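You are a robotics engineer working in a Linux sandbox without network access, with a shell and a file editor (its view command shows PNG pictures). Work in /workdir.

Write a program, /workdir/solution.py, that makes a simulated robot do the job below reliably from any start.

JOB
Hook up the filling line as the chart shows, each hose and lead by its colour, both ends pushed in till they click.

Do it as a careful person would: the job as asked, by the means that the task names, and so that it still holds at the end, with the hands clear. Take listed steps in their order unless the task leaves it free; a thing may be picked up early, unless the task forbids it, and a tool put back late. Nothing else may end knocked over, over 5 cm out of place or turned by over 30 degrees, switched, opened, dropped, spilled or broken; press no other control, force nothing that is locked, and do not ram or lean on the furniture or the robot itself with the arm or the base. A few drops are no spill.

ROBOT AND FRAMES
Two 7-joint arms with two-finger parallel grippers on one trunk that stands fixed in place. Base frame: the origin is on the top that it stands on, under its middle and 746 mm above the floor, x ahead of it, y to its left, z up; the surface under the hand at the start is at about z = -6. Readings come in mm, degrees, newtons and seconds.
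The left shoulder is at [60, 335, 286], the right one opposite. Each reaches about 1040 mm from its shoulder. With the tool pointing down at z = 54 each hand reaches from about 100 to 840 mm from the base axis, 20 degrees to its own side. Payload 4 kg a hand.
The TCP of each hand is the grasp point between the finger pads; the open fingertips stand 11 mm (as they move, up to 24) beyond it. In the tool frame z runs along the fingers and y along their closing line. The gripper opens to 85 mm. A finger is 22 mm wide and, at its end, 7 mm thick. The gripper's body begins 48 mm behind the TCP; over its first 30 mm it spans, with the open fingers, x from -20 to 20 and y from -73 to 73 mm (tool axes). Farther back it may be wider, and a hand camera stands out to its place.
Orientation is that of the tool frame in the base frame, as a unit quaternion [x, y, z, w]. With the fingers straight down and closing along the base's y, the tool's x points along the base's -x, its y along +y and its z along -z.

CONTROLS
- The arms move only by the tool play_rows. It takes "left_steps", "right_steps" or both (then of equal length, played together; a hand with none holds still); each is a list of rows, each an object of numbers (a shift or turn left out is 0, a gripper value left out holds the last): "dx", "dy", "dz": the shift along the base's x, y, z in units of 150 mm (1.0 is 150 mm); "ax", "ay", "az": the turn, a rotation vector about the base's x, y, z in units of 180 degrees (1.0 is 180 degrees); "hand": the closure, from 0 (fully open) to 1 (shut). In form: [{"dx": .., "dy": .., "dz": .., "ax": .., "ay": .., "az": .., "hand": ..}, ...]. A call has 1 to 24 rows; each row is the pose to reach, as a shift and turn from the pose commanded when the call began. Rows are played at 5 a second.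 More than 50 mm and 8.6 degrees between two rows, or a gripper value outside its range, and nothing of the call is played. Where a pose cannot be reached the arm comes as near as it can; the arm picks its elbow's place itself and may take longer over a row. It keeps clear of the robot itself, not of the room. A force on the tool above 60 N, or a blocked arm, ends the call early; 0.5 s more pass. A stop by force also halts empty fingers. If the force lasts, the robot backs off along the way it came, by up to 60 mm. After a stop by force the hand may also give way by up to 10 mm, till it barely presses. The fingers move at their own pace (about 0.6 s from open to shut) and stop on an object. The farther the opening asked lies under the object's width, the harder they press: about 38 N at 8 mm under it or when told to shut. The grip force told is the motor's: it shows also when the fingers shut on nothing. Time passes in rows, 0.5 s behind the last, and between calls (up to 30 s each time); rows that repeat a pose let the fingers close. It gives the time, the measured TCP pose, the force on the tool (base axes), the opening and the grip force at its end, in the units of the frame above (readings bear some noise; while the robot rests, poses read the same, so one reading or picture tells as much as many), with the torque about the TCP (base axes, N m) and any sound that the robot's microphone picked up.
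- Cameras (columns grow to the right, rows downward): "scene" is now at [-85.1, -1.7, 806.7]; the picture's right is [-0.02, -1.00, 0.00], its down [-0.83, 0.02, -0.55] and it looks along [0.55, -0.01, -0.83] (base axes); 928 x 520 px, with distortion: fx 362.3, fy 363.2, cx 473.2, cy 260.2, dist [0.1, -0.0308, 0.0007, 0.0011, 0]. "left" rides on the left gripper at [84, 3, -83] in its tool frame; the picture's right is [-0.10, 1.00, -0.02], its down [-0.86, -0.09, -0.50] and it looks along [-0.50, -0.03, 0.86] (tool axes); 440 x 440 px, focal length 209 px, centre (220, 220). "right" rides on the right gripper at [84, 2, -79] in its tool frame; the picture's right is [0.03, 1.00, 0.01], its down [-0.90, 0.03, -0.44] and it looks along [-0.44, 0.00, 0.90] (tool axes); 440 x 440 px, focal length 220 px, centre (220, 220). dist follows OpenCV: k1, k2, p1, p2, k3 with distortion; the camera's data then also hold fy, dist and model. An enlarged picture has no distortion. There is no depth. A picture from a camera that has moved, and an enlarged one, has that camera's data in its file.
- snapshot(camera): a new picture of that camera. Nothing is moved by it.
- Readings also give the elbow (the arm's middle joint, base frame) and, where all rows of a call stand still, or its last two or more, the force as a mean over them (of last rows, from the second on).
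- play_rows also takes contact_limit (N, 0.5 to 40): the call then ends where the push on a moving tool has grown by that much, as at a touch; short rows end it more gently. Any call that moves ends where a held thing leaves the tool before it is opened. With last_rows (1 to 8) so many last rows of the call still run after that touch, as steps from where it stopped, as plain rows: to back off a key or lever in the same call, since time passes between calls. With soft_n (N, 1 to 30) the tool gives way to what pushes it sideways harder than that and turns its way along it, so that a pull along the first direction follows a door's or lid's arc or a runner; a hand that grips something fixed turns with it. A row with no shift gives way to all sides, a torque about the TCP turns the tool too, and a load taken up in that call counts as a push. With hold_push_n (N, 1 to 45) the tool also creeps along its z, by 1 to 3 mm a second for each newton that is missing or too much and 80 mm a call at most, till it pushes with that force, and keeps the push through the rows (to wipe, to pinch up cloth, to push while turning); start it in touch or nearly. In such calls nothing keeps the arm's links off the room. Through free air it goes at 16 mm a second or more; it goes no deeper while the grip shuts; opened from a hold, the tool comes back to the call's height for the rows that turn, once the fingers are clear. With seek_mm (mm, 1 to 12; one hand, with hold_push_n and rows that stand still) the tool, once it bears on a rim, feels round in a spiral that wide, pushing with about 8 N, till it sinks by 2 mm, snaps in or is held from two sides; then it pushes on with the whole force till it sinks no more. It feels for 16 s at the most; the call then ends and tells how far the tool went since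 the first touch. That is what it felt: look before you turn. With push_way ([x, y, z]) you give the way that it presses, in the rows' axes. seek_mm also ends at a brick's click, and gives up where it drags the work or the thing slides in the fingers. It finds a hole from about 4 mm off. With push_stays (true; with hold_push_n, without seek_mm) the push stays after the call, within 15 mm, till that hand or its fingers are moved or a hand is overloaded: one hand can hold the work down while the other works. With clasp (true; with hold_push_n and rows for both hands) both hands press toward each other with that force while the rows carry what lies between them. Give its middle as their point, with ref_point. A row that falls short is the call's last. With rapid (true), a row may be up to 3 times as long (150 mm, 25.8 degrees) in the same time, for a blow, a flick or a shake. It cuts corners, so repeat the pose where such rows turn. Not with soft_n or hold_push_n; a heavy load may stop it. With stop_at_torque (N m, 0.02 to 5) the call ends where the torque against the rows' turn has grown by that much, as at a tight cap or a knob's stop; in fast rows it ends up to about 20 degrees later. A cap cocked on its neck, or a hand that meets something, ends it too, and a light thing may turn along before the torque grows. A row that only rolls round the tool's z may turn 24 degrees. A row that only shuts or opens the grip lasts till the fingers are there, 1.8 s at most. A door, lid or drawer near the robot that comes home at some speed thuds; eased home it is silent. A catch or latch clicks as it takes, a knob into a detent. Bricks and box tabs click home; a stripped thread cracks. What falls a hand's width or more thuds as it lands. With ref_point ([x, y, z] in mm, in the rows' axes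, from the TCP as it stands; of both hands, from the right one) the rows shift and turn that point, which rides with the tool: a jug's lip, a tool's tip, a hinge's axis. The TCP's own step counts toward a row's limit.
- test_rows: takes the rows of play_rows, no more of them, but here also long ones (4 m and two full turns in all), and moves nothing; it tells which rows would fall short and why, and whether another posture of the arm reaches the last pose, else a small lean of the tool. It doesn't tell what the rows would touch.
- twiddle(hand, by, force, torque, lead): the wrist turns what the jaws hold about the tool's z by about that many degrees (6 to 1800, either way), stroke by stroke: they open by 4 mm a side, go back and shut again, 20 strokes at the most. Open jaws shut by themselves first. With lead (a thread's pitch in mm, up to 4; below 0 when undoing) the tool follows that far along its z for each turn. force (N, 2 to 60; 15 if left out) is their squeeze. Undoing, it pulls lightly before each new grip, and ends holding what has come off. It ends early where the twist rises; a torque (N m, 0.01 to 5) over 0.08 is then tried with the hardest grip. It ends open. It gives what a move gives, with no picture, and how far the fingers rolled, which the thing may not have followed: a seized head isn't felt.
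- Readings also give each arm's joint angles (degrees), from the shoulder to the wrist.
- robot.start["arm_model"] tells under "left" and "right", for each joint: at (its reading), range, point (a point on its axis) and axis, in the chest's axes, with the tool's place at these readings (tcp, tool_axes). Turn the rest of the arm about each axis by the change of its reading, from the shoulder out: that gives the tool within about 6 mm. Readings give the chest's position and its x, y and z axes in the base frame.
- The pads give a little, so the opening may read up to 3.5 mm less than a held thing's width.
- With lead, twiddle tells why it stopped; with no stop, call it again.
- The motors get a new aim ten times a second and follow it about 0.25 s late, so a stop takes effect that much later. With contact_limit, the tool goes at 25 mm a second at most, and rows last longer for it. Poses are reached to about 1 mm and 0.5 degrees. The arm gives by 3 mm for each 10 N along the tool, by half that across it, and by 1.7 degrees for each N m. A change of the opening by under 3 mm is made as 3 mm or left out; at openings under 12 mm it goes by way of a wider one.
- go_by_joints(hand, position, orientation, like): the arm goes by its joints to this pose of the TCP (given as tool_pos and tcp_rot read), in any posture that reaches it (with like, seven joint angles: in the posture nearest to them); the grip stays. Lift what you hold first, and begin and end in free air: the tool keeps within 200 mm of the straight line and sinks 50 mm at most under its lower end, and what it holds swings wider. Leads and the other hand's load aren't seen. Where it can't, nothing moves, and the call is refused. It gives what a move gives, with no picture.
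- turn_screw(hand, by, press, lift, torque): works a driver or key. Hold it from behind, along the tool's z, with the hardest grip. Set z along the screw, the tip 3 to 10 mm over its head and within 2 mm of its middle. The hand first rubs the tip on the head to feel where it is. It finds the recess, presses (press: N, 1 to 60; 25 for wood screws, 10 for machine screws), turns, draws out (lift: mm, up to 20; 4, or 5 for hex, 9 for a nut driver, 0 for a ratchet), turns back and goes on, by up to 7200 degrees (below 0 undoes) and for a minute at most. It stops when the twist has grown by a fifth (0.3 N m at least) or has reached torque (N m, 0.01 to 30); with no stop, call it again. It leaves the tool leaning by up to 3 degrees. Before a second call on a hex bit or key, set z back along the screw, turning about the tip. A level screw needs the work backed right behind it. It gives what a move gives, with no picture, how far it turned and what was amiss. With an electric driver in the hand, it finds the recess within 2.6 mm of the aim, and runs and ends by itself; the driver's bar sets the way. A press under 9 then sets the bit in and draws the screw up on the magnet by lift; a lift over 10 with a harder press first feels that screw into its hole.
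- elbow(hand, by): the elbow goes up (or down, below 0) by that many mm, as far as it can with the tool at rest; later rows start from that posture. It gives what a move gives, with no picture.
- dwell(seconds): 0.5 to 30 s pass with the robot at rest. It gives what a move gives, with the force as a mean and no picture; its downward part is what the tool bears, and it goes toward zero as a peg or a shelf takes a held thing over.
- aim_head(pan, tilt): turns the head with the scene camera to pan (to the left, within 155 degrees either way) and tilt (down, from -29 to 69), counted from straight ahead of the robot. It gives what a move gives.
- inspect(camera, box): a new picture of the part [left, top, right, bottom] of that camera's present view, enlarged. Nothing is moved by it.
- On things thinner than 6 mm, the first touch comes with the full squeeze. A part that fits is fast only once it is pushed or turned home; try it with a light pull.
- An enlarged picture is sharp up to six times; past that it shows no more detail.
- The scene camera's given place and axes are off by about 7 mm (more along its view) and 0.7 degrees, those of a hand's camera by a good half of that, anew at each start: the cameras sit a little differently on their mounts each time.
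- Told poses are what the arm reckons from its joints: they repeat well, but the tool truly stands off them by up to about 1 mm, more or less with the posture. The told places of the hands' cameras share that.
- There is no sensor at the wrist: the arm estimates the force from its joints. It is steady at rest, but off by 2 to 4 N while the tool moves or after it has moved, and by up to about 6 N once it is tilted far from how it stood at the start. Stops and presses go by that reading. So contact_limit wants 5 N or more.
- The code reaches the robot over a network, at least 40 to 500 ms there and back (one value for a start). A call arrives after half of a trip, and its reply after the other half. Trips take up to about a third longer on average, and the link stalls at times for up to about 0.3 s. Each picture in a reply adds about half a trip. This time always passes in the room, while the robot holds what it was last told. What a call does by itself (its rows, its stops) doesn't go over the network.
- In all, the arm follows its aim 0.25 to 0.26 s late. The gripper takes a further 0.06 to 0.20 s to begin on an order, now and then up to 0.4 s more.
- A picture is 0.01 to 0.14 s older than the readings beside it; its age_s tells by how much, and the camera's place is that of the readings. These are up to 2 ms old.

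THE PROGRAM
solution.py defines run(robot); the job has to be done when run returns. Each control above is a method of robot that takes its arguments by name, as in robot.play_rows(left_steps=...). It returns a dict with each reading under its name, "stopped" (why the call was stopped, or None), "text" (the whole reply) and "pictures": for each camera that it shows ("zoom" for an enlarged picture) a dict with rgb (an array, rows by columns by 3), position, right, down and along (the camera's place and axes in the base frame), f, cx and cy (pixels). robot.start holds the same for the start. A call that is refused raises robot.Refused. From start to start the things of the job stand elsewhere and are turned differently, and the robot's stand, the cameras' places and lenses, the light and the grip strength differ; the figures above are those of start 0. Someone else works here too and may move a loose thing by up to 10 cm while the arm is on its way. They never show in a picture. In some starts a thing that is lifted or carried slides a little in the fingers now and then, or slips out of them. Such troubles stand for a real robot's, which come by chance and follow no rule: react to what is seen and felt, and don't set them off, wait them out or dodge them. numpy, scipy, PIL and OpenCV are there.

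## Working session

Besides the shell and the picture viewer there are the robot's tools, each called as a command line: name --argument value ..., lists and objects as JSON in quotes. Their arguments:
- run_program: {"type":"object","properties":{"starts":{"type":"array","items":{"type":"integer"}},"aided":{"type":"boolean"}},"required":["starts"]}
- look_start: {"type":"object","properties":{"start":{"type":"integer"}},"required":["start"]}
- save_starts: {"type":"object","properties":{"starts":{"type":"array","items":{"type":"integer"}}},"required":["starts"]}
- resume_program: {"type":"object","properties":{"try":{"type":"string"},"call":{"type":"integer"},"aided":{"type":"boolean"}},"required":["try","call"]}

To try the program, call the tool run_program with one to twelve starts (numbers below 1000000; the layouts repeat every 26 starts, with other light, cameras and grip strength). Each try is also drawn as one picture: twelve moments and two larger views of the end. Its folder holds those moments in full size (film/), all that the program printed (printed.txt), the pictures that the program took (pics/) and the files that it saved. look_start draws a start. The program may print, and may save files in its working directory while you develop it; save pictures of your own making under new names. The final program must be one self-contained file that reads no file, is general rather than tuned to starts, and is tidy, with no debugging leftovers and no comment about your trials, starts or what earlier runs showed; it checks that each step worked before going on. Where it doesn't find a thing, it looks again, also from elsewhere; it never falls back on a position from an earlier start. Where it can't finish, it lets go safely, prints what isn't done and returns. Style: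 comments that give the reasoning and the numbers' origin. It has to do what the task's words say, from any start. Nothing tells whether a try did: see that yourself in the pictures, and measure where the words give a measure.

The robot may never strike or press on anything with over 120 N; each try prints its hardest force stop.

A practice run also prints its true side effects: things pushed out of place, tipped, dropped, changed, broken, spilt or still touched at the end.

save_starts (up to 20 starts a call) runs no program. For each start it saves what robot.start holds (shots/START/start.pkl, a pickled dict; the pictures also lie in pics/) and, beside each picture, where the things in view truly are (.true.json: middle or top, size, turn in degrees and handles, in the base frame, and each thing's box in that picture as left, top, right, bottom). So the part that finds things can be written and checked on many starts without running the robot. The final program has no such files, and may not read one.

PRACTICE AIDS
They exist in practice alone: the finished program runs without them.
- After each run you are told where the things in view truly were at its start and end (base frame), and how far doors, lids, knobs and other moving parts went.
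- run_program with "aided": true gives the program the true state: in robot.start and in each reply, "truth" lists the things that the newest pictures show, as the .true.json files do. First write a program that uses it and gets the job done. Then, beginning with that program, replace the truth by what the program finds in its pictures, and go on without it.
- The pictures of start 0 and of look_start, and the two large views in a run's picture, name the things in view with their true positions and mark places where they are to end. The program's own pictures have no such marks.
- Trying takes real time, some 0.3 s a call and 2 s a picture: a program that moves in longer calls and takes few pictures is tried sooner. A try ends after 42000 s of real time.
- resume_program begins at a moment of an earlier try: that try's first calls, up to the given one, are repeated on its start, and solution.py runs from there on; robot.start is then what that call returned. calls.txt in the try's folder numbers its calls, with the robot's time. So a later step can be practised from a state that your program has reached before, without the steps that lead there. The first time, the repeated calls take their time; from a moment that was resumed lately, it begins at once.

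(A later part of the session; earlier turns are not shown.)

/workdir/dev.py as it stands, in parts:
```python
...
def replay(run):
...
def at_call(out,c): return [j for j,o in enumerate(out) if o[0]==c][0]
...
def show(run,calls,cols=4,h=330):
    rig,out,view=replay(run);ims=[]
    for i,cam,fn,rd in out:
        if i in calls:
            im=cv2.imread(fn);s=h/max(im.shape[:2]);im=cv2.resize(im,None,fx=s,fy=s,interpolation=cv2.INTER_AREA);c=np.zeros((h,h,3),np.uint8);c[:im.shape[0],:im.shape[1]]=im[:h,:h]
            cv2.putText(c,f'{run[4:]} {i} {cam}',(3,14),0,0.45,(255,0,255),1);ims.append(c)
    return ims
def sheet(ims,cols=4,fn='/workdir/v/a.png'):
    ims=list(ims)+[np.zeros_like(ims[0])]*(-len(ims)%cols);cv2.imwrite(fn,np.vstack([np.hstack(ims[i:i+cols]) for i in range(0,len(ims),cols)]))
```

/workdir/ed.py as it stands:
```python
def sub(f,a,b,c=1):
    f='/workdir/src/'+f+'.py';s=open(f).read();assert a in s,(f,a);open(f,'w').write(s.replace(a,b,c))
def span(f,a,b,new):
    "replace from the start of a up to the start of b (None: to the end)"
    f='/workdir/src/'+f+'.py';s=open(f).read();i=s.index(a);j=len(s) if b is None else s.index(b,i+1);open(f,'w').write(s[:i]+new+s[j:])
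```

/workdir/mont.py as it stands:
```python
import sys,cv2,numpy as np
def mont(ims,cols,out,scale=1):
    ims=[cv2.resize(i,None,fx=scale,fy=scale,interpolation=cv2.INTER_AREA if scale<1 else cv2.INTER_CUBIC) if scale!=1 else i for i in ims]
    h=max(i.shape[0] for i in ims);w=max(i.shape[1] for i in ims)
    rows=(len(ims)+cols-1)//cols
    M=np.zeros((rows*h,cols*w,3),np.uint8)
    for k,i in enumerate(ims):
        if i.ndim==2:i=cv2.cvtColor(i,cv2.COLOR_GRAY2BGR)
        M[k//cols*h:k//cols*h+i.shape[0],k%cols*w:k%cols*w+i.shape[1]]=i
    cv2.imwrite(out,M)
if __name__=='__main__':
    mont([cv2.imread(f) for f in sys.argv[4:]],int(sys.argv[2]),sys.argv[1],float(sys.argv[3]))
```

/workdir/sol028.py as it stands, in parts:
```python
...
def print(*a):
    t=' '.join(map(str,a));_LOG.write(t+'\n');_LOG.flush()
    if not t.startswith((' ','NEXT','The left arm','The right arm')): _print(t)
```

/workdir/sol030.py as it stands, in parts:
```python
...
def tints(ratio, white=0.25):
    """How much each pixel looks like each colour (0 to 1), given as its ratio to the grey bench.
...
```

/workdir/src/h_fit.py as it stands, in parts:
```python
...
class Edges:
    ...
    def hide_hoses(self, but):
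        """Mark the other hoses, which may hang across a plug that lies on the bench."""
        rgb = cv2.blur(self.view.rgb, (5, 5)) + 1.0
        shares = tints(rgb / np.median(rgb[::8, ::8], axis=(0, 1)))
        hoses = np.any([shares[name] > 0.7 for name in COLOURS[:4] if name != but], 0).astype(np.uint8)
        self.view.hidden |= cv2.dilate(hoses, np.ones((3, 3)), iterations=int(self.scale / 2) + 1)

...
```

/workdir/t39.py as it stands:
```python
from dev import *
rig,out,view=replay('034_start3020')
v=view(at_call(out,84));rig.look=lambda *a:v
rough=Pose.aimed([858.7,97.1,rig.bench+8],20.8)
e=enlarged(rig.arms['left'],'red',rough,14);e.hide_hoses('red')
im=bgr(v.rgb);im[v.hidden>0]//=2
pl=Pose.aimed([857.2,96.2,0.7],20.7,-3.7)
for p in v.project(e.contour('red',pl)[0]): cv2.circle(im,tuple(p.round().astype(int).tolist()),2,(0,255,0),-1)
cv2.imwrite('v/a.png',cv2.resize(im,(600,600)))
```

```bash
cd /workdir && cat src/g_cords.py && cat t33.py
```

```text
# ------------------------------------------------------------------- finding cords and plugs

# A plug's frame: origin in the middle of its body's front, x along its nose or pin. Its parts, as
# measured in pictures: the radii of body, pin and cord, and the lengths of pin and cord.
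Shape = namedtuple("Shape", "body pin cord nose reach")
SHAPES = {"red": Shape(8, 4, 3.5, 12, 195), "yellow": Shape(8, 4, 3.5, 12, 190),
          "blue": Shape(8, 4, 3.5, 12, 310), "green": Shape(8, 4, 3.5, 12, 310),
          "white": Shape(7, 1.75, 2, 14, 340), "black": Shape(7, 2.75, 2, 9.5, 340)}
BODY, TAIL = 29.0, 36.0  # from the body's front to its back, and to where the cord begins
KNEE = np.array([-TAIL - 20, 0, 0])  # a cord runs straight for about 20 mm before it bends

# path: its cord in steps of 5 mm; under: for each colour that lies over it, how far along it first does
Sighting = namedtuple("Sighting", "colour pose score path under")


class BenchMap:
    """Views laid flat on the bench in front of the devices, with each colour's share in each cell."""

    CELL, FAR, LEFT, RIGHT = 1.25, -540.0, 320.0, -980.0

    def __init__(self, rig, views, slack=2.0, hung=(), snags=()):
        """The views share one camera place, which may be off by slack. hung: the colours that hang
        from a socket; snags: (place, opening) where the fingers came down in vain."""
        line = self.line = rig.line
        self.eye, self.hung, self.snags = views[0].pose.pos, hung, snags
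        eye = line.into(self.eye)
        x, y = np.meshgrid(np.arange(self.FAR, 10, self.CELL), np.arange(self.RIGHT, self.LEFT, self.CELL), indexing="ij")
        grid = np.stack([x, y, np.full_like(x, 7.0)], -1)
        coarse = grid[::2, ::2]
        screened = np.min([rig.room_distance(line.out(coarse + (eye - coarse) * (z - 7) / (eye[2] - 7)))
                           for z in (0, 7, SOCKET_HEIGHT, 78)], 0) < slack
        on_bench = cv2.resize(screened.astype(np.uint8), x.shape[::-1]) == 0
        self.shown, self.ratio, shine = np.zeros(x.shape, bool), np.ones(grid.shape, np.float32), np.zeros(x.shape)
        for view in views:
            rgb, shown = view.sample(line.out(grid))
            shown &= on_bench
            if shown.any():
                bare = self._bare(rgb, shown)[shown]
                self.ratio[shown], shine[shown] = rgb[shown] / bare, ramp(bare.mean(-1), 135, 185)
                self.shown |= shown
        # White is up to twice as bright as a dull bench, but only 1.2 times as bright as one that shines.
        self.share = {name: share.astype(np.float32) for name, share in tints(self.ratio, 0.25 - 0.14 * shine).items()}
        self.cords = {name: ndimage.binary_opening(share > 0.7, np.ones((2, 2))) for name, share in self.share.items()}
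        # Within 7 mm of a cord its shadow is as dark as the black lead; only the lead runs on from there.
        shaded = ndimage.distance_transform_edt(~np.any([self.cords[name] for name in COLOURS[:5]], 0)) < 7 / self.CELL
        self.cords["black"] = ndimage.binary_dilation(self.cords["black"] & ~shaded, iterations=7, mask=self.cords["black"])

    @staticmethod
    def _bare(rgb, shown):
        """The bare bench's colour at each cell, with its soft shadows: a median over 55 mm."""
        nearest = ndimage.distance_transform_edt(~shown[::3, ::3], return_distances=False, return_indices=True)
        # What isn't shown is filled by mirroring, so that a cord along its rim doesn't spread.
        mirrored = np.clip(2 * nearest - np.indices(nearest.shape[1:]), 0, np.array(nearest.shape[1:])[:, None, None] - 1)
        small = rgb[::3, ::3][tuple(nearest)][tuple(mirrored)]
        bare = cv2.medianBlur(small.astype(np.uint8), 15).astype(np.float32)
        return np.maximum(cv2.resize(cv2.blur(bare, (5, 5)), rgb.shape[1::-1]), 8.0)

    def _at(self, layer, xy, outside=0.0):
        cells = (np.asarray(xy)[..., :2] - (self.FAR, self.RIGHT)) / self.CELL
        return ndimage.map_coordinates(layer, np.moveaxis(cells, -1, 0), output=float, order=1, cval=outside)

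    def others(self, colour):
        return np.max([share for name, share in self.share.items() if name != colour], axis=0)

    def shows(self, points):
        return (self._at(self.shown, self.line.into(points)) > 0.9).all()

    def clutter(self, colour, pose, back, front, near, far):
        """The area (mm2) that cords cover in two strips, one on each side of a plug's x. The plug's
        own colour counts only behind its body. A cord that hangs may be at any height."""
        across = np.arange(near, far)
        spots = lattice(np.eye(3)[:2], np.arange(back, front), np.r_[across, -across])
        points, area = pose.out(spots), 0.0
        sight = (self.eye - points) / (self.eye - points)[:, 2:]
        for name, cord in self.cords.items():
            heights = (0, 12, 24) if name in self.hung and name != colour else [0]
            cover = np.max([self._at(cord, self.line.into(points + height * sight)) for height in heights], 0)
            area += (cover * (name != colour or spots[:, 0] < -TAIL)).sum()
        return area

    def plugs(self, colour, least=0.45):
        """The plugs of that colour down to the least score, the surest (1) first. A plug is a patch
        of the body's size that has its cord behind it and nothing of its colour beside or ahead of it."""
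        shape = SHAPES[colour]
        gloss = cv2.getStructuringElement(cv2.MORPH_ELLIPSE, (7, 7))  # a bright streak runs along the body
        bridged = cv2.morphologyEx(self.cords[colour].astype(np.float32), cv2.MORPH_CLOSE, gloss, iterations=3)
        covered = bridged * cv2.dilate(self.others(colour), np.ones((3, 3)))  # another cord may hang across it
        share = cv2.morphologyEx(np.maximum(self.share[colour], covered), cv2.MORPH_CLOSE, gloss)
        thick = cv2.blur(share, (9, 9))
        cells = np.argwhere((thick > least + 0.1) & (thick > cv2.dilate(thick, np.ones((9, 9))) - 0.15))
        if not len(cells):
            return []
        middles = cells[::len(cells) // 4000 + 1] * self.CELL + (self.FAR, self.RIGHT)
        headings = np.arange(0, 360, 6.0)

        def probe(layer, along, across, outside=0.0):
            spots = np.stack(np.meshgrid(along, across, indexing="ij"), -1) @ spin("z", -headings)[:, None, :2, :2]
            return self._at(layer, middles[:, None, None, None] + spots, outside)

        cord = np.maximum(cv2.dilate(share, np.ones((7, 7))), 0.4 * ~self.shown)
        sides = np.array([-1, 1])
        flanks = (0.55 if colour == "white" else 0.65) * shape.body  # in shade, white is as grey as the bench
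        score = (probe(share, np.linspace(-11, 13, 7), flanks * sides).min(-1).mean(-1)
                 - 0.6 * probe(share, (-12, -4, 4, 12), (shape.body + 4) * sides).mean((-1, -2))
                 - 0.3 * probe(share, (-22, -26), 7 * sides).mean((-1, -2))
                 - 0.6 * probe(share, (18, 22, 26, 32), (-4, 0, 4)).max(-1).mean(-1)
                 - 0.4 * (1 - probe(cord, (-30, -37, -44), [0], 0.4).mean((-1, -2))))
        found = []
        while score.max() > least and len(found) < 4:
            k, h = np.unravel_index(score.argmax(), score.shape)
            local = Pose.aimed([*middles[k], shape.body], headings[h]) @ Pose([BODY / 2, 0, 0])
            path, under, firm = self._trace(colour, local)
            if firm:
                found.append(Sighting(colour, self.line @ local, score[k, h], self.line.out(path), under))
            score[length(middles - middles[k]) < 15] = 0
        return found

    def _trace(self, colour, plug):
        """Follow the cord from a plug by a beam search. Gives its path, the colours that lie over
        it, and whether it begins as a cord should."""
        step, share, shape = 5.0, self.share[colour], SHAPES[colour]
        unseen = np.maximum(self.others(colour), ~self.shown)  # there it may run on, at a small loss
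        gain = cv2.blur(np.maximum(cv2.dilate(share, np.ones((2, 2))), 0.45 * unseen), (2, 2), anchor=(0, 0)) - 0.5
        paths, headings, totals = plug.out([[[-TAIL, 0, 0]]])[..., :2], np.array([plug.heading + 180]), np.zeros((1, 1))
        bends = np.arange(-36, 37, 9.0)
        for _ in range(int(shape.reach / step) - 3):
            heading = (headings[:, None] + bends).ravel()
            came = np.repeat(np.arange(len(paths)), len(bends))
            point = paths[came, -1] + step * spin("z", heading)[:, :2, 0]
            total = totals[came, -1] + self._at(gain, point, -0.05) - np.tile((bends / 60) ** 2, len(paths))
            order = np.argsort(-total)
            _, unlike = np.unique(np.round(np.c_[point / 2, heading / 15])[order], axis=0, return_index=True)
            keep = order[np.sort(unlike)[:60]]
            paths, headings = np.concatenate([paths[came[keep]], point[keep, None]], 1), heading[keep]
            totals = np.c_[totals[came[keep]], total[keep]]
        path = paths[0, :max(totals[0].argmax(), 1) + 1]
        fine = np.concatenate([np.linspace(a, b, 5, endpoint=False) for a, b in zip(path, path[1:])])
        broken = self._at(cv2.dilate(share, np.ones((2, 2))), fine) < 0.6
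        broken[:6] = False  # the ferrule
        covered = {name: broken & (self._at(self.share[name], fine) > 0.5) for name in COLOURS if name != colour}
        under = {name: int(places.argmax()) for name, places in covered.items() if places.any()}
        return np.c_[path, np.full(len(path), shape.cord)], under, totals[0, 12] > -0.7


from dev import *
run='028_start2014'
rig,out,view=replay(run)
J=job_of(rig)
rig.plugged={k:True for k in (5,9,7,11,6)}
v=view(at_call(out,331))
for a in J.arms:a.aim=a.pose
b=J.map_of([v]);new=J.take_in(b)
seen=[s for s in new if s.colour=='white'][0]
seen=seen._replace(pose=Pose.aimed([473.7,-445.3,6.6],-39.8,7.8))
print(len(seen.path),seen.under,rig.line.into(seen.path)[::4,:2].round().tolist())
for n in (4,8,13,20,28,36):
    if n+3<len(seen.path):
        spot=Pose.aimed(seen.path[n], bearing(seen.path[n - 3] - seen.path[n + 3]))
        print(n,landings(b,'white',spot@PINCH.inverse(),5,False))
for att in (0,3,3,3,3):
    J.attempts['white']=att
    t=time.time();m=J.tow_move(b,seen,[]);
    balls=hand_balls(m.hold.opening)
    print(m.hold.radius,describe(m,rig),(rig.room_distance(m.hold.grasp.out(balls[:,:3]))-balls[:,3]).min().round(1),round(time.time()-t,1))
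for facing in (0,180):
  for lean in (0,20,35):
    h=seen.pose@PINCH@Pose.aimed([0,0,0],facing)@PINCH.inverse();balls=hand_balls(20)
    print(facing,lean,[float((rig.room_distance((h@grip_frame(7,lean,roll,20)).out(balls[:,:3]))-balls[:,3]).min().round(1)) for roll in (-24,-17,-10,0,10,17,24)])
```

```bash
cd /workdir && cat src/d_kin.py
```

```text
# ---------------------------------------------------------------------------------- the arms

JOINT_GIVE = np.array([1.05, 0.4, 1.1, 1.25, 3.2, 2.5, 2.5]) / 1000  # radians for each N m, as the joints read under load


class Kinematics:
    """One arm. With all joints at zero it points straight up and its axes are z, y, z, y, z, y, z."""

    def __init__(self, model, chest):
        points = np.array(model["point"] + [model["tcp"]], float) + chest
        axes = np.array(model["axis"], float)
        tool = np.array(model["tool_axes"], float).T
        for i in range(7):
            back = turn(-model["at"][i] * unit(axes[i]))
            points[i + 1:] = (points[i + 1:] - points[i]) @ back.T + points[i]
            axes[i + 1:] = axes[i + 1:] @ back.T
            tool = back @ tool
        self.sign = np.sign(axes[np.arange(7), [2, 1, 2, 1, 2, 1, 2]])
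        self.root, self.links, self.tool = points[0], np.diff(points, axis=0), np.round(tool)
        self.low, self.high = np.array(model["range"], float).T
        self.shoulder = np.array([points[0, 0], points[0, 1], points[1, 2]])
        self.upper, self.fore, self.hand = np.diff(points[1::2, 2])

    def forward(self, q):
        """The seven joints' points and the TCP (..., 8, 3), and the tool's axes."""
        q = np.asarray(q, float) * self.sign
        rot = np.eye(3)
        points = [np.broadcast_to(self.root, q.shape[:-1] + (3,))]
        for i, axis in enumerate("zyzyzyz"):
            rot = rot @ spin(axis, q[..., i])
            points.append(points[-1] + rot @ self.links[i])
        return np.stack(points, -2), rot @ self.tool

    def jacobian(self, q):
        """How the TCP shifts (m) and turns (rad) for a radian of each joint: (..., 7, 6)."""
        points, rot = self.forward(np.asarray(q)[..., None, :] + np.vstack([np.zeros(7), np.eye(7) * 1e-3]))
        twist = rot[..., 1:, :, :] @ np.swapaxes(rot[..., :1, :, :], -1, -2)
        shift = (points[..., 1:, 7, :] - points[..., :1, 7, :]) / 1000
        return np.concatenate([shift, twist[..., [2, 0, 1], [1, 2, 0]]], -1) / np.radians(1e-3)

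    def strength(self, q, way):
        """How hard the tool can push that way: a wrist joint stalls at a good 8 N m."""
        return 8.2 / abs(self.jacobian(q)[..., 4:, :3] @ way).max(-1)

    def margin(self, q):
        """How far the joint nearest to its stop is from it."""
        return np.minimum(q - self.low, self.high - q).min(-1)

    @staticmethod
    def _zyz(m, flip):
        first = np.arctan2(flip * m[:, 1, 2], flip * m[:, 0, 2])
        middle = flip * np.arccos(np.clip(m[:, 2, 2], -1, 1))
        last = np.arctan2(flip * m[:, 2, 1], -flip * m[:, 2, 0])
        return np.degrees(np.stack([first, middle, last], -1))

    def postures(self, tool):
        """All postures that put the TCP there: the elbow swung round the line from the shoulder
        to the wrist, with the shoulder and the wrist each folded either way."""
        swing, shoulder_flip, wrist_flip = (g.ravel() for g in np.meshgrid(
            np.radians(np.arange(-80, 81, 8.0)), (1.0, -1.0), (1.0, -1.0)))
        wrist = tool.pos - tool.rot[:, 2] * self.hand
        aim = np.tile(wrist, (len(swing), 1))
        # The closed form leaves out the joints' sideways offsets (13 mm); two more rounds mend that.
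        for _ in range(3):
            span = length(aim - self.shoulder)
            way = (aim - self.shoulder) / span[:, None]
            bend = np.arccos(np.clip((span ** 2 - self.upper ** 2 - self.fore ** 2)
                                     / (2 * self.upper * self.fore), -1, 1))
            lift = np.arctan2(self.fore * np.sin(bend), self.upper + self.fore * np.cos(bend))
            side = unit(np.cross([0, 0, 1.0], unit(wrist - self.shoulder)))
            up = unit(np.cross(way, side))
            out = np.cos(swing)[:, None] * up + np.sin(swing)[:, None] * np.cross(up, way)
            along = np.cos(lift)[:, None] * way + np.sin(lift)[:, None] * out
            hinge = np.cross(out, way)
            upper = np.stack([np.cross(hinge, along), hinge, along], -1)
            rest = (upper @ spin("y", np.degrees(bend))).transpose(0, 2, 1) @ tool.rot @ self.tool.T
            q = np.c_[self._zyz(upper, shoulder_flip), np.degrees(bend), self._zyz(rest, wrist_flip)] * self.sign
            miss = tool.pos - self.forward(q)[0][:, 7]
            aim += miss
        return q[(length(miss) < 2) & (self.margin(q) > 4)]


def fingertip(gap):
    """How far the fingertips stand beyond the TCP. They swing on 57 mm links: 11 open, 24 shut."""
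    return np.sqrt(57.15 ** 2 - (gap / 2 - 5.4) ** 2) - 33.2


def hand_balls(gap):
    """Balls (x, y, z, radius) in the tool's frame that cover the fingers, gripper and cameras."""
    tip, half = fingertip(gap), gap / 2
    balls = [(0, 0, -100, 44), (0, 0, -140, 48), (50, 0, -100, 24), (88, 0, -92, 30), (50, 28, -160, 32), (50, -28, -160, 32)]
    for side in (1, -1):
        balls += [(x, side * (half + 3.5), tip - z, 4) for x in (-7, 7) for z in (4, 22)]
        balls += [(0, side * y, z, 17) for y, z in np.linspace((half + 17, tip - 52), (56, -69), 3)]  # the linkage
        balls += [(0, side * 20, -62, 21)]
    return np.array(balls, float)


def finger_solids(gap):
    """The corners of the fingers' parts in the tool's frame, to mask them in the hand's pictures."""
    tip, half = fingertip(gap), gap / 2
    parts = [(13, [(half - 1.5, tip + 2.5), (half + 10, tip + 2.5), (half - 1.5, tip - 40), (half + 15, tip - 40)]),
             (22, [(half - 1, tip - 35), (half + 18, tip - 35), (half + 36, tip - 50), (78, -75), (0, -75)]),
             (22, [(0, -46), (45, -46), (45, -75), (0, -75)])]
    return [np.array([(x, side * y, z) for x in (-wide, wide) for y, z in outline], float)
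            for wide, outline in parts for side in (1, -1)]


def to_segment(points, a, b):
    share = np.clip(((points - a) * (b - a)).sum(-1) / np.maximum(((b - a) ** 2).sum(-1), 1e-9), 0, 1)
    return length(points - a - share[..., None] * (b - a))


# The head's mast as capsules (end, end, radius): its foot with the turning plate, and its pole.
MAST = [(np.array([0, 0, 0.0]), np.array([0, 0, 90.0]), 56), (np.array([-40, 0, 105.0]), np.array([50, 0, 105.0]), 30),
        (np.array([-10, 0, 110.0]), np.array([-100, 0, 800.0]), 30)]
PAD_HALF = 11.0  # half a finger's width
FREE_HEIGHT = 100.0  # the TCP travels at least so high over the bench, clear of all cords


class Arm:
    """One arm: its readings, its planning and its moves."""

    def __init__(self, rig, name):
        start = rig.robot.start
        self.rig, self.name = rig, name
        self.kin = Kinematics(start["arm_model"][name], np.array(start["chest position"]))
        self.aim = self.pose  # the commanded pose, from which rows count
        self.lens = View(start["pictures"][name])
        self.mount = self.pose.inverse() @ self.lens.told
        self.mount_error = Pose(np.zeros(3))  # the camera's true place, in the frame of its told one

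    def _read(self, what):
        return np.array(self.rig.readings[f"{self.name}_{what}"], float)

    @property
    def pose(self):
        return Pose(self._read("tool_pos"), Rot.from_quat(self._read("tcp_rot")).as_matrix())

    @property
    def joints(self):
        return self._read("joint angles")

    @property
    def force(self):
        return self._read("wrist_force")

    @property
    def gap(self):
        return float(self._read("finger_gap"))

    @property
    def other(self):
        return self.rig.arms[HANDS[1 - HANDS.index(self.name)]]

    def capsules(self):
        """Column, shoulder, upper arm, forearm and hand as they stand: (end, end, radius)."""
        p = self.kin.forward(self.joints)[0]
        foot = np.append(self.kin.shoulder[:2], 0.0)
        return [(foot, p[1], 50), (p[1], p[1], 72), (p[1], p[3], 58), (p[3], p[5], 58), (p[5], p[6], 58), (p[6], p[7], 100)]

    # --- planning

    def clearance(self, q, gap):
        """Free room round the arm's links and round its hand, for each posture."""
        p, rot = self.kin.forward(q)
        balls = hand_balls(gap)
        hand = p[:, 7, None] + np.einsum("nij,kj->nki", rot, balls[:, :3])
        links = np.stack([p[:, a] + s * (p[:, b] - p[:, a]) for a, b, shares in (
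            (1, 3, (0.4, 0.6, 0.8, 1.0)), (3, 5, (0.25, 0.5, 0.75, 1.0)), (5, 6, (0.35, 0.7))) for s in shares], 1)
        points = np.concatenate([links, hand], 1)
        # The links are 45 mm in radius and up to 70 over a joint; 10 more allow for the elbow's drift.
        radii = np.concatenate([[58, 58, 62, 78, 60, 55, 55, 66, 52, 50], balls[:, 3]])
        room = self.rig.room_distance(points)
        for a, b, radius in MAST + self.other.capsules():
            room = np.minimum(room, to_segment(points, a, b) - radius - 10)
        own = [(a, b, r) for a, b, r in self.capsules()[:2]] + [(p[:, 1, None], p[:, 3, None], 50)]
        for a, b, radius in own:
            room[:, 7:] = np.minimum(room[:, 7:], to_segment(points[:, 7:], a, b) - radius - 10)
        room -= radii
        return room[:, :10].min(1), room[:, 10:].min(1)

    def options(self, tool, gap):
        """The clear postures for a pose, with a cost for being near a stop, a singularity or a thing."""
        q = self.kin.postures(tool)
        q = q[(q[:, 3] > 16) & (abs(q[:, 5]) > 8)]
        if not len(q):
            return q, np.zeros(0)
        links, hand = self.clearance(q, gap)
        cost = (3 * ramp(self.kin.margin(q), 18, 4) ** 2 + 2 * ramp(abs(q[:, 5]), 25, 8) ** 2
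                + 2 * ramp(q[:, 3], 45, 16) ** 2 + 3 * ramp(links, 50, 0) ** 2)
        clear = (links > 0) & (hand > 0)
        return q[clear], cost[clear]

    def plan(self, tools, gap, from_here=False, push=None):
        """The cheapest smooth run of postures through these poses as (cost, postures), or None.
        The cost is roughly in seconds. With from_here, the first follows smoothly on the present one.
        push is a force that the last should be able to give."""
        last, total, steps = self.joints[None], np.zeros(1), []
        for tool in tools:
            q, cost = self.options(tool, gap)
            if not len(q):
                return None
            change = abs(q[:, None] - last[None])
            through = total + change.max(-1) / 40 + length(change) / 60
            if steps or from_here:
                through = through + np.where(change.max(-1) > 45, np.inf, (change.max(-1) / 30) ** 2)
            last, total = q, through.min(1) + cost * 4 / (len(tools) + 3)
            if not np.isfinite(total).any():
                return None
            steps.append((q, through.argmin(1)))
        if push is not None:
            total = total + 2 * np.maximum(length(push) - self.kin.strength(last, unit(push)), 0)
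        k, run = total.argmin(), []
        for q, came_from in reversed(steps):
            run.insert(0, q[k])
            k = came_from[k]
        return total.min(), run

    def _route(self, goal, attempt):
        """A short, clear way to a posture, straight in the joints or by way of one or two others;
        None if none is found. Each attempt gives another."""
        here = self.joints
        ends = np.array([here, goal])
        floor = min(self.rig.bench + FREE_HEIGHT, *(self.kin.forward(ends)[0][:, 7, 2] - 5))
        least = min(5.0, np.minimum(*self.clearance(ends, self.gap)).min() - 1)

        def clear(a, b):
            q = np.linspace(a, b, int(abs(b - a).max() / 2.5) + 2)
            return self.kin.forward(q)[0][:, 7, 2].min() >= floor and np.minimum(*self.clearance(q, self.gap)).min() >= least

        if attempt == 0 and clear(here, goal):
            return [here, goal]
        rng = np.random.default_rng(attempt)
        vias = here + rng.uniform(0, 1, (300, 1)) * (goal - here) + rng.uniform(5, 50, (300, 1)) * rng.normal(size=(300, 7))
        vias[::2, 1] *= rng.uniform(0.4, 1, 150)  # there is more room with the shoulder raised
        vias = np.clip(vias, self.kin.low + 12, self.kin.high - 6)
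        firsts, lasts = vias[[clear(here, via) for via in vias]], vias[[clear(via, goal) for via in vias]]
        between = length(firsts[:, None] - lasts)
        total = length(firsts - here)[:, None] + between + 15 * (between > 0) + length(goal - lasts)
        for i, j in zip(*np.unravel_index(np.argsort(total, axis=None)[:600], total.shape)):
            if clear(firsts[i], lasts[j]):
                return [here, firsts[i], lasts[j], goal] if between[i, j] else [here, firsts[i], goal]
        return None

    # --- moving

    def _by_joints(self, q, tool=None):
        if tool is None:
            points, rot = self.kin.forward(q)
            tool = Pose(points[7], rot)
        reply = self.rig.call("go_by_joints", hand=self.name, position=tool.pos.tolist(),
                              orientation=Rot.from_matrix(tool.rot).as_quat().tolist(), like=q.tolist())
        self.aim = self.pose if reply["stopped"] else tool
        if reply["stopped"]:
            raise Trouble(f"the {self.name} arm was stopped: {reply['stopped']}")

    def _legs(self, a, b):
        """Postures from a to b, so close that the robot keeps to the checked way (the last joint only
        rolls the tool). It refuses a leg on which the tool, or the wrist behind a level hand, sinks by 50 mm."""
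        points, rot = self.kin.forward(np.linspace(a, b, 9))
        wrist, tool = points[:, 5, 2], points[:, 7, 2]
        sinks = max(min(tool[0], tool[-1]) - tool.min(), (wrist[0] - wrist[-1] - max(tool[0] - tool[-1], 0)) * (rot[-1, 2, 2] > -0.3))
        count = int(np.ceil(max(abs(b - a)[:6].max() / 50, abs(b - a)[6] / 120, sinks / 40)))
        if count < 2:
            return [b]
        stops = np.linspace(a, b, count + 1)
        return [q for ends in zip(stops, stops[1:]) for q in self._legs(*ends)]

    def travel(self, goal, tool=None):
        """Go to a posture through free air."""
        for attempt in range(6):
            way = self._route(goal, attempt)
            if way is None:
                continue
            try:
                for q in [q for ends in zip(way, way[1:]) for q in self._legs(*ends)][:-1]:
                    self._by_joints(q)
                self._by_joints(goal, tool)
                return
            except self.rig.robot.Refused as refusal:
                print(f"The {self.name} arm tries another way: {refusal}")
        raise Trouble(f"the {self.name} arm finds no clear way")

    def go(self, tool):
        """Go to a pose through free air; False if no clear posture reaches it."""
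        plan = self.plan([tool], self.gap)
        if plan:
            self.travel(plan[1][0], tool)
        return plan is not None

    def brace(self, tools, push):
        """With the tool at rest, swing the elbow to where the arm can go on through these poses and
        then give that push: two wrist joints have to share it."""
        plan = self.plan([self.aim] * 4 + tools, self.gap, from_here=True, push=push)
        for q in plan[1][:4] if plan else []:
            if abs(q - self.joints).max() > 7:
                self._by_joints(q, self.aim)

    def glide(self, *tools, step=20.0, gap=None, limit=None):
        """Move the tool through these poses on straight lines, step mm a row. With a limit it stops
        where it meets that force. True if it got to the end."""
        poses, last = [], self.aim
        for tool in tools:
            shift, rotvec = tool.pos - last.pos, turn_vector(tool.rot @ last.rot.T)
            count = int(np.ceil(max(length(shift) / step, length(rotvec) / 6.0, 0.1)))
            poses += [Pose(last.pos + s * shift, turn(s * rotvec) @ last.rot) for s in np.arange(1, count + 1) / count]
            last = tool
        for first in range(0, len(poses), 24):
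            part, rows = poses[first:first + 24], []
            for pose in part:
                numbers = np.r_[(pose.pos - self.aim.pos) / 150, turn_vector(pose.rot @ self.aim.rot.T) / 180]
                rows.append(dict(zip(("dx", "dy", "dz", "ax", "ay", "az"), numbers.tolist())))
                if gap is not None:
                    rows[-1]["hand"] = float(np.clip(1 - gap / 85, 0, 1))
            guard = {} if limit is None else {"contact_limit": limit}
            if self.rig.call("play_rows", **{f"{self.name}_steps": rows}, **guard)["stopped"]:
                self.aim = self.pose
                return False
            self.aim = part[-1]
        return True

    def settle(self, tool, limit=None):
        """Reach a pose closely: the arm stops up to 1 mm off its aim, so aim past by what is missing."""
        if not self.glide(tool, limit=limit):
            return False
        for _ in range(4):
            lack, twist = tool.pos - self.pose.pos, turn_vector(tool.rot @ self.pose.rot.T)
            if length(lack) < 0.2 and length(twist) < 0.3 or length(self.aim.pos + lack - tool.pos) > 4:
                break
            self.glide(Pose(self.aim.pos + lack, turn(twist) @ self.aim.rot))
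        return True

    def set_gap(self, gap):
        if gap == 0 or abs(self.gap - gap) > 2.5:
            self.glide(self.aim, self.aim, gap=gap)

    def rise(self):
        """Straight up to the height of free travel. A cord that has caught on a fingertip stays there
        only while it is taut, so the hand gives way to any pull over the 5 N that a free hand may read."""
        height = self.rig.bench + FREE_HEIGHT + 25
        if self.aim.pos[2] > height - 20:
            return
        for limit in (8, 8, 8, 12, 20, 35):
            if self.glide(self.aim.shifted((height - self.aim.pos[2]) * UP), limit=limit) and length(self.force) < 6.5:
                return
            slackened = self.aim.shifted(25 * unit(self.force))
            if length(self.force) > 5 and len(self.options(slackened, self.gap)[0]):
                self.glide(slackened, limit=8)
            height += 15

    def park(self):
        """Fold the arm over its own column: there it hides nothing and is out of the other's way."""
        here = self.joints
        rests = [np.array([j1, j2, j3, 72.0, j5, j6, np.clip(here[6], -155, 155)])
                 for j1, j2, j3 in ((0, -24, 0), (155, 24, 160), (-155, 24, -160))
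                 for j5, j6 in ((0, 103), (158, -103), (-158, -103))]
        goal = min(rests, key=lambda q: length(q - here))
        if abs(goal - here).max() > 12:
            self.rise()
            self.travel(goal)


class Rig:
    """The robot: its newest readings, what it heard, its cameras and the room round it."""

    def __init__(self, robot):
        self.robot, self.readings, self.heard = robot, dict(robot.start), ""
        self.arms = {name: Arm(self, name) for name in HANDS}
        self.head = View(robot.start["pictures"]["scene"])
        self.line = None
        self.plugged = {}  # socket's number: whether its plug is known to be home

    def call(self, control, **arguments):
        reply = getattr(self.robot, control)(**arguments)
        self.readings.update(reply)
        self.heard += str(reply.get("heard") or "")
        return reply

    @property
    def bench(self):
        return 0.0 if self.line is None else self.line.pos[2]

    def room_distance(self, points):
        """From these points to the nearest device, or plug that sits in one."""
        if self.line is None:
            return np.full(points.shape[:-1], 1e3)
        local = self.line.into(points)
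        return np.min([distance_to_line(local)] + [to_segment(local, SOCKET_PLACES[k], SOCKET_PLACES[k] - (30, 0, 0)) - 8
                                                   for k in self.plugged], 0)

    def look(self, camera, points=None, margin=0.0):
        """A new picture; with points, enlarged to hold them and so many mm round them."""
        arm = self.arms.get(camera)
        if points is None:
            view = View(self.call("snapshot", camera=camera)["pictures"][camera])
            if arm is None:
                self.head = view
        else:
            lens = self.head if arm is None else arm.lens
            if arm is not None:
                lens.pose = arm.pose @ arm.mount @ arm.mount_error
            points = np.atleast_2d(points)
            uv, pad = lens.project(points), margin * lens.pixels_per_mm(points)[:, None]
            low, high = np.clip((uv - pad).min(0), 0, lens.size), np.clip((uv + pad).max(0), 0, lens.size)
            half = np.maximum((high - low) / 2, lens.size / 12)  # past six times it gets no sharper
            middle = np.clip((low + high) / 2, half, lens.size - half)
            box = np.round(np.r_[middle - half, middle + half]).astype(int).tolist()
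            view = View(self.call("inspect", camera=camera, box=box)["pictures"]["zoom"])
        if arm is not None:
            view.pose = view.told @ arm.mount_error
        self._mask_robot(view, arm)
        return view

    def _mask_robot(self, view, own):
        """Mark where the robot shows, for its white arms and black fingers look like the leads."""
        solids, capsules = [], list(MAST)
        for arm in self.arms.values():
            capsules += arm.capsules()[:3] if arm is own else arm.capsules()
            x, y, _ = arm.kin.shoulder
            solids.append(np.array([(x + a, y + b, self.bench) for a in (-62, 62) for b in (-62, 62)]))  # its foot plate
        if own is not None:
            solids += [own.pose.out(corners) for corners in finger_solids(own.gap)]
        for corners in solids:
            if view.pose.into(corners)[:, 2].min() > 5:
                cv2.fillConvexPoly(view.hidden, cv2.convexHull(view.project(corners).astype(np.int32)), 1)
        ball = unit(np.array([p for p in itertools.product((-1, 0, 1), repeat=3) if any(p)]))
        for a, b, radius in capsules:
            for centre in np.linspace(a, b, int(2 * length(b - a) / radius) + 1):
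                corners = centre + 1.08 * radius * ball
                if view.pose.into(corners)[:, 2].min() > 60:
                    cv2.fillConvexPoly(view.hidden, cv2.convexHull(view.project(corners).astype(np.int32)), 1)
```

```bash
cd /workdir && grep -n -A22 "^def tints" src/*.py | cut -d- -f3- && cat > t40.py <<'E'
from dev import *
rig,out,view=replay('034_start3020')
v=view(at_call(out,84))
rgb=cv2.blur(v.rgb,(5,5))+1.0
s=rgb[::8,::8]
print(np.median(s,axis=(0,1)))
free=s[v.hidden[::8,::8]==0]
print(np.median(free,0),len(free)/s[...,0].size)
sat=1-free.min(1)/free.max(1)
print(np.percentile(sat,[5,10,25,50,75,90]))
print(np.median(free[sat<np.percentile(sat,30)],0))
E
python3 t40.py
```

```text
src/b_view.py:43:def tints(ratio, white=0.25):
    """How much each pixel looks like each colour (0 to 1), given as its ratio to the grey bench.
    Against the bench the cords' hues lie within 8 degrees of those below in any light, their
    saturation is over 0.4, black is under half as bright and white brighter by that share."""
    hue, sat, val = cv2.split(cv2.cvtColor(ratio.astype(np.float32), cv2.COLOR_RGB2HSV))
    vivid = ramp(sat, 0.17, 0.33) * ramp(val, 0.3, 0.45)
    out = {name: vivid * ramp(abs(wrap(hue - middle)), width + 8, width)
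           for name, middle, width in (("red", 3, 16), ("yellow", 46, 17), ("green", 135, 32), ("blue", 217, 25))}
    out["white"] = ramp(ratio.min(-1) - 1, 0.03 + white / 5, white) * ramp(sat, 0.3, 0.18)
    out["black"] = ramp(val, 0.7, 0.5) * ramp(sat, 0.4, 0.25)
    return out


[162. 104.  78.]
[178. 138.  99.] 0.6390082644628099
[0.06 0.06 0.07 0.11 0.68 0.76]
[174. 169. 163.]
```

```bash
cd /workdir && python3 - <<'E'
from ed import *
sub('h_fit',"""        shares = tints(rgb / np.median(rgb[::8, ::8], axis=(0, 1)))
""","""        paleness = rgb.min(-1)  # cords and fingers may fill most of the picture, but the palest quarter is bench
        shares = tints(rgb / np.median(rgb[paleness >= np.percentile(paleness, 75)], axis=0))
""")
E
rm -f v/a.png; python3 t39.py
```

```text
(no output)
```

View /workdir/v/a.png

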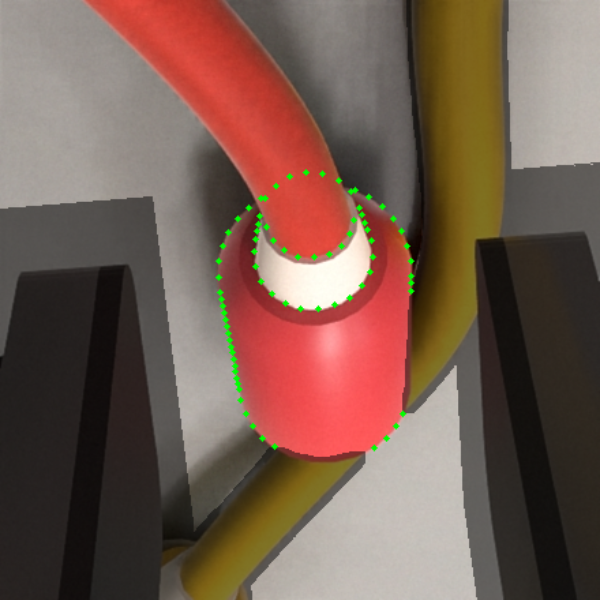

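```bash
cd /workdir && grep -n "" runs/034_start3028/log.txt | grep -v "lying\|held\|disc\|standout\|hole" | cut -c1-170 | sed -n 1,75p; cat t34.py | head -40
```

```text
1:NEXT green [(12, [-127.0, -488.0], 'right')] call 48
3:  HOOK right PUMP B swing -83 at [-126. -480.    8.] h83 lean 10 roll 0 endroll 0 open 28 slide 0 cost 5.4 to [-120. -310.]
5:  took right gap 16.3 grip 40.5 off [-0.15  0.73  0.05]
8:  push cap 32 [0.1 0.7] -15.3:0 -11.3:-1 -9.2:0 -7.8:5 -7.1:7 -6.7:10 -4.5:13 -4.1:16 -3.6:20 -2.4:22 -1.9:25 -1.9:28 -0.5:28 1.9:28! [ 0.4 -0.3]
11:  JUDGE PUMP B True
12:NEXT green [(13, [-217.0, -583.0], 'left')] call 86
14:  HOOK left NOZZLES B swing 100 at [-210. -575.    8.] h-100 lean 20 roll 0 endroll -15 open 28 slide 0 cost 7.7 to [-120. -520.]
16:  took left gap 16.3 grip 40.9 off [-0.54  0.39  0.52]
19:  push cap 40 [-0.7  0.3] -15.3:0 -11.7:5 -9.0:3 -8.6:6 -8.1:8 -7.6:9 -6.5:10 -4.5:11 -4.3:13 -4.0:16 -3.5:18 -3.0:21 -2.6:23 -1.9:26 -1.8:27 -1.3:28+5 1.6:24+10 1.8:2
24:  JUDGE NOZZLES B False
25:  AGAIN left NOZZLES B at [ -29. -520.   46.] h0 lean 10 roll -30 endroll -30 open 26 slide 0 cost 9.2 to [ -19. -520.]
28:  push cap 48 [-0.3 -0.6] -2.7:0 -2.8:5 -2.7:8 -3.0:11 -3.0:13 -2.9:16 -2.9:18 -1.3:19 0.7:19! [-0.5 -1.2]
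31:  JUDGE NOZZLES B True
32:NEXT black [(5, [-101.0, -260.0], 'left'), (13, [-227.0, -640.0], 'right')] call 161
34:  HOOK left PUMP POWER swing -36 at [ -99. -260.    7.] h36 lean 10 roll 0 endroll 0 open 26 slide 0 cost 1.9 to [-120. -405.]
36:  took left gap 14.4 grip 40.6 off [ 0.32  0.07 -0.24]
39:  push cap 33 [ 0.4 -0.4] -12.4:0 -9.7:-0 -7.3:1 -6.5:5 -6.1:7 -4.7:11 -4.0:14 -3.8:15 -3.0:17 0.9:16! [ 0.2 -0.4]
42:  JUDGE PUMP POWER True
43:NEXT black [(20, [-229.0, -642.0], 'right')] call 198
45:  HOOK right BATTERY POWER swing 75 at [-226. -650.    7.] h-75 lean 5 roll -8 endroll -15 open 20 slide 0 cost 15.8 to [ -70. -665.]
47:  took right gap 14.1 grip 40.9 off [ 0.34 -0.16  0.03]
50:  push cap 32 [-0.3  0. ] -12.8:0 -9.6:0 -6.7:0 -4.6:3 -2.7:4 -1.2:6 0.3:7 3.2:7! [-0.4 -1.8]
53:  JUDGE BATTERY POWER True
54:NEXT white [(20, [-57.0, -553.0], None), (32, [-230.0, -219.0], 'left')] call 230
56:  TOW right r 7 at [ -47. -511.    7.] h75 lean 35 roll -10 endroll -10 open 20 slide 0 cost 9.6 to [-206. -514.] []
58:  STOP 240 stopped in row 2 (right hand): the force on the tool changed by as much as was asked; the  None
59:  STOP 241 stopped in row 1 (right hand): the force on the tool changed by as much as was asked; the  None
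60:Trying again, since a finger came down on something beside the white cord.
61:NEXT white [(30, [-57.0, -553.0], None), (32, [-230.0, -219.0], 'left')] call 246
63:  TOW right r 7 at [ -49. -512.    6.] h76 lean 35 roll -10 endroll -10 open 20 slide -8 cost 12.8 to [-135. -383.] ['green']
68:Trying again, since the fingers did not get beside the white plug.
69:  STOP 259 stopped in row 2 (right hand): the force on the tool changed by as much as was asked; the  None
70:  STOP 260 stopped in row 2 (right hand): the force on the tool changed by as much as was asked; the  None
71:NEXT white [(32, [-230.0, -219.0], 'left'), (40, [-56.0, -553.0], None)] call 265
73:  HOOK left PUMP START swing -163 at [-228. -217.    7.] h163 lean 10 roll 0 endroll 0 open 26 slide 0 cost 3.5 to [-120. -360.]
75:  took left gap 14.1 grip 40.8 off [ 0.01 -0.25  0.28]
79:  push cap 36 [-0.1 -0.1] -16.5:0 -14.6:-1 -11.0:-2 -10.1:3 -9.2:5 -8.4:9 -5.5:8 -5.2:11 -4.7:13 -4.4:14 -3.7:17 -3.3:19 -1.0:18 1.0:20! [ 0.2 -0.6]
82:  JUDGE PUMP START True
83:NEXT white [(10, [-18.0, -592.0], 'right')] call 303
85:  HOOK right SWITCH START swing 38 at [ -19. -582.    7.] h-38 lean 20 roll 8 endroll 15 open 20 slide 0 cost 17.4 to [ -70. -590.]
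87:  took right gap 14.1 grip 40.3 off [-0.59  0.42 -0.11]
90:  push cap 37 [ 0.1 -0.2] -16.8:0 -14.0:-0 -10.7:1 -8.1:2 -7.3:6 -4.4:4 -2.6:6 -1.3:7 -0.8:12 -0.8:16 -0.8:19 -0.7:23 -0.6:27 -0.5:30 1.6:31 2.5:31 4.0:30 [-0.2  0.9]
95:  JUDGE SWITCH START False
96:  AGAIN right SWITCH START at [ -29. -590.   46.] h0 lean 10 roll 0 endroll 0 open 24 slide 0 cost 4.9 to [ -19. -590.]
99:  push cap 46 [0.8 1.6] -6.4:0 -6.2:4 -5.0:8 -4.8:11 -4.7:15 -4.9:21 -4.8:27 -4.9:31 1.4:27! [0.6 4.8]
103:  JUDGE SWITCH START True
104:NEXT blue [(9, [-358.0, -359.0], 'left'), (28, [-278.0, 22.0], 'right')] call 373
106:  HOOK left NOZZLES A swing 106 at [-352. -355.    8.] h-106 lean 10 roll 0 endroll -15 open 28 slide 0 cost 4.7 to [-120. -475.]
108:  took left gap 16.3 grip 40.9 off [-0.2   0.13  0.35]
111:  push cap 32 [ 0.7 -0.4] -15.0:0 -12.0:2 -9.6:2 -9.0:4 -8.0:5 -7.6:7 -5.3:9 -5.3:11 -4.8:13 -4.9:16 -4.2:19 -4.2:21 -3.2:22 -3.0:25 -2.9:25+5 0.9:21+10! [ 0.2 -0.4]
114:  JUDGE NOZZLES A True
115:NEXT blue [(5, [-290.0, -263.0], 'left')] call 415
117:  HOOK left PUMP A swing -125 at [-284. -262.    8.] h125 lean 10 roll 0 endroll 0 open 28 slide 0 cost 3.0 to [-120. -265.]
119:  took left gap 16.0 grip 41.1 off [ 0.14 -0.41 -0.06]
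122:  push cap 40 [ 0.7 -0.3] -14.8:0 -11.3:-1 -9.9:2 -9.2:4 -8.9:9 -6.1:8 -6.1:12 -5.6:16 -4.9:19 -4.7:24 -3.7:23 -1.2:23! [ 0.6 -0.1]
125:  JUDGE PUMP A True
126:NEXT red [(31, [-180.0, 49.0], 'left'), (17, [-69.0, -189.0], 'left')] call 452
128:  HOOK left FILTER IN swing 79 at [ -67. -184.    8.] h-79 lean 10 roll 0 endroll 0 open 28 slide 0 cost 2.7 to [-120. -100.]
130:  took left gap 16.3 grip 41.0 off [-0.37 -0.17  0.43]
133:  push cap 30 [-0.5 -0.1] -15.2:0 -12.2:-1 -10.3:4 -9.3:7 -8.8:10 -6.3:10 -5.8:15 -4.8:18 -3.9:22 -1.3:20! -0.1:25! [ 0.2 -0.2]
136:  JUDGE FILTER IN True
137:NEXT red [(7, [-194.0, 40.0], 'left')] call 487
139:  HOOK left URN OUT swing -119 at [-190.   41.    8.] h119 lean 10 roll 0 endroll 0 open 22 slide 8 cost 7.0 to [-70.   0.]
142:  took left gap 16.0 grip 40.7 off [ 1.35 -0.36  0.27]
145:  push cap 47 [-0.1 -0. ] -15.1:0 -12.3:-1 -11.1:3 -9.5:7 -6.9:6 -6.3:12 -5.6:14 -4.6:18 -0.8:18! [-0.1  0.6]
148:  JUDGE URN OUT True
149:NEXT yellow [(30, [-150.0, -136.0], 'right'), (16, [-64.0, 93.0], 'left')] call 522
151:  HOOK left FILTER OUT swing -85 at [-62.  91.   8.] h85 lean 10 roll 0 endroll 0 open 28 slide 0 cost 2.4 to [-120. -150.]
153:  took left gap 16.0 grip 40.9 off [0.52 0.07 0.23]
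156:  push cap 45 [0.1 0.1] -15.1:0 -11.8:-1 -10.7:2 -9.8:7 -9.5:10 -6.7:9 -6.2:14 -6.1:19 -5.9:22 -4.4:23 -2.4:23! [0.5 0.3]
159:  JUDGE FILTER OUT True
160:NEXT yellow [(23, [-69.0, -248.0], 'right'), (37, [-6.0, -177.0], None)] call 557
164:Trying again, since the yellow plug is not where it was seen.
165:NEXT yellow [(31, [-70.0, -244.0], 'right'), (37, [-6.0, -177.0], None)] call 570
169:Trying again, since the yellow plug is not where it was seen.
from dev import *
def picmap(run):
    calls=[l.split() for l in open(f'/workdir/runs/{run}/calls.txt')]
    pc=[(int(c[0]),float(c[1]),c[3]) for c in calls if c[3] in('snapshot','inspect')]
    fs=sorted([p for p in pics(run) if not os.path.basename(p).startswith('000')],key=lambda p:int(os.path.basename(p).split('_')[0]))
    assert len(pc)==len(fs),(len(pc),len(fs))
    return calls,[(i,t,n,f) for (i,t,n),f in zip(pc,fs)]
def tiles(items,h=300):
    ims=[]
    for i,t,n,f in items:
        im=cv2.imread(f);s=h/max(im.shape[:2]);im=cv2.resize(im,None,fx=s,fy=s,interpolation=cv2.INTER_AREA);c=np.zeros((h,h,3),np.uint8);c[:im.shape[0],:im.shape[1]]=im[:h,:h]
        cv2.putText(c,f'{i} {t:.0f}s',(3,14),0,0.5,(255,0,255),1);ims.append(c)
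    return ims
if __name__=='__main__':
    calls,P_=picmap('030_start3028')
    ab={'play_rows':'r','go_by_joints':'J','snapshot':'S','inspect':'i','aim_head':'h'}
    scene={i for i,t,n,f in P_ if cv2.imread(f).shape[1]>900 and cv2.imread(f).shape[0]<600}
    s=''
    for c in calls[230:]:
        i=int(c[0])
        if i in scene and i-1 not in scene: s+=f'\n{i} {c[1]}: '
        s+=ab[c[3]]+('!' if len(c)>4 else '')
    print(s)
```

```bash
cd /workdir && grep -n "" runs/034_start3028/log.txt | cut -c1-170 | sed -n 160,200p; ls runs/034_start3028/map* | sed -n 26,40p | xargs -n1 basename | tr '\n' ' '; cat > t41.py <<'E'
from dev import *
run='034_start3028'
rig,out,view=replay(run)
print([(o[0],o[1]) for o in out if 515<o[0]<625])
E
python3 t41.py
```

```text
160:NEXT yellow [(23, [-69.0, -248.0], 'right'), (37, [-6.0, -177.0], None)] call 557
161:  lying yellow [ 415.7 -110.9    3.3] h-112.7 r-2.9 1.8 0.24
162:  lying yellow [ 406.3 -121.7   -9.6] h-101.7 r0.9 -11.0 0.25
163:  lying yellow [ 414.2 -118.5   -5. ] h-106.6 r-33.5 -6.5 0.3
164:Trying again, since the yellow plug is not where it was seen.
165:NEXT yellow [(31, [-70.0, -244.0], 'right'), (37, [-6.0, -177.0], None)] call 570
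166:  lying yellow [ 409.9 -121.5  -12. ] h-131.5 r-4.6 -13.4 0.22
167:  lying yellow [ 406.  -117.7   -1.4] h-167.2 r10.8 -2.9 0.25
168:  lying yellow [ 413.3 -113.4    3.7] h-138.3 r-29.8 2.3 0.27
169:Trying again, since the yellow plug is not where it was seen.
170:NEXT yellow [(37, [-6.0, -177.0], None)] call 578
171:  lying yellow [480.9 -50.5   5.2] h59.9 r2.7 3.8 0.91
172:  TOW right r 8 at [  -7. -174.    8.] h61 lean 20 roll -24 endroll -24 open 22 slide -20 cost 21.2 to [-132. -107.] []
173:  lying yellow [476.8 -50.5   5.1] h60.0 r2.0 3.7 0.99
174:  lying yellow [477.9 -51.3   3.6] h65.0 r0.6 2.2 0.96
175:  took right gap 0.0 grip 30.6 off [2.4  3.52 4.86]
176:Trying again, since the fingers did not close on the yellow cord alone.
177:NEXT yellow [(52, [-9.0, -177.0], None)] call 597
178:  lying yellow [481.7 -51.9   3.7] h66.4 r1.6 2.3 0.92
179:Trying again, since no hand can get at the yellow plug.
180:NEXT yellow [(61, [-9.0, -177.0], None)] call 605
181:  lying yellow [481.7 -51.7   3.8] h66.6 r1.2 2.4 0.93
182:Trying again, since no hand can get at the yellow plug.
183:NEXT yellow [(72, [-9.0, -177.0], None)] call 613
184:  lying yellow [481.5 -51.6   3.8] h66.5 r1.5 2.4 0.91
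185:Trying again, since no hand can get at the yellow plug.
186:NEXT yellow [(81, [-9.0, -177.0], None)] call 621
187:  lying yellow [481.7 -51.8   4.4] h66.5 r2.2 3.0 0.92
188:Trying again, since no hand can get at the yellow plug.
189:NEXT yellow [(92, [-9.0, -177.0], None)] call 629
190:  lying yellow [481.8 -51.7   3.7] h66.5 r1.5 2.2 0.93
191:Trying again, since no hand can get at the yellow plug.
192:NEXT yellow [(101, [-9.0, -177.0], None)] call 637
193:  lying yellow [481.6 -51.6   3.9] h66.5 r1.7 2.4 0.91
194:Trying again, since no hand can get at the yellow plug.
195:NEXT yellow [(111, [-9.0, -177.0], None)] call 645
196:  lying yellow [481.8 -51.5   4.4] h66.5 r2.1 2.9 0.9
197:Trying again, since no hand can get at the yellow plug.
198:NEXT yellow [(122, [-9.0, -177.0], None)] call 653
199:  lying yellow [481.8 -51.6   4.3] h66.6 r2.1 2.8 0.9
200:Trying again, since no hand can get at the yellow plug.
map525.jpg map557.jpg map565.jpg map570.jpg map573.jpg map578.jpg map581.jpg map597.jpg map600.jpg map605.jpg map608.jpg map613.jpg map616.jpg map621.jpg map624.jpg [(517, 'left'), (521, 'scene'), (522, 'scene'), (525, 'left'), (526, 'left'), (530, 'left'), (535, 'left'), (552, 'left'), (556, 'scene'), (557, 'scene'), (565, 'right'), (566, 'right'), (569, 'scene'), (570, 'scene'), (573, 'right'), (574, 'right'), (577, 'scene'), (578, 'scene'), (581, 'right'), (582, 'right'), (587, 'right'), (590, 'right'), (596, 'scene'), (597, 'scene'), (600, 'right'), (601, 'right'), (604, 'scene'), (605, 'scene'), (608, 'right'), (609, 'right'), (612, 'scene'), (613, 'scene'), (616, 'right'), (617, 'right'), (620, 'scene'), (621, 'scene'), (624, 'right')]
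```

```bash
cd /workdir && rm -f v/a.png && cat > t41.py <<'E'
from dev import *
run='034_start3028'
sheet(show(run,[521,556,608,609],h=520),cols=2)
E
python3 t41.py
```

```text
(no output)
```

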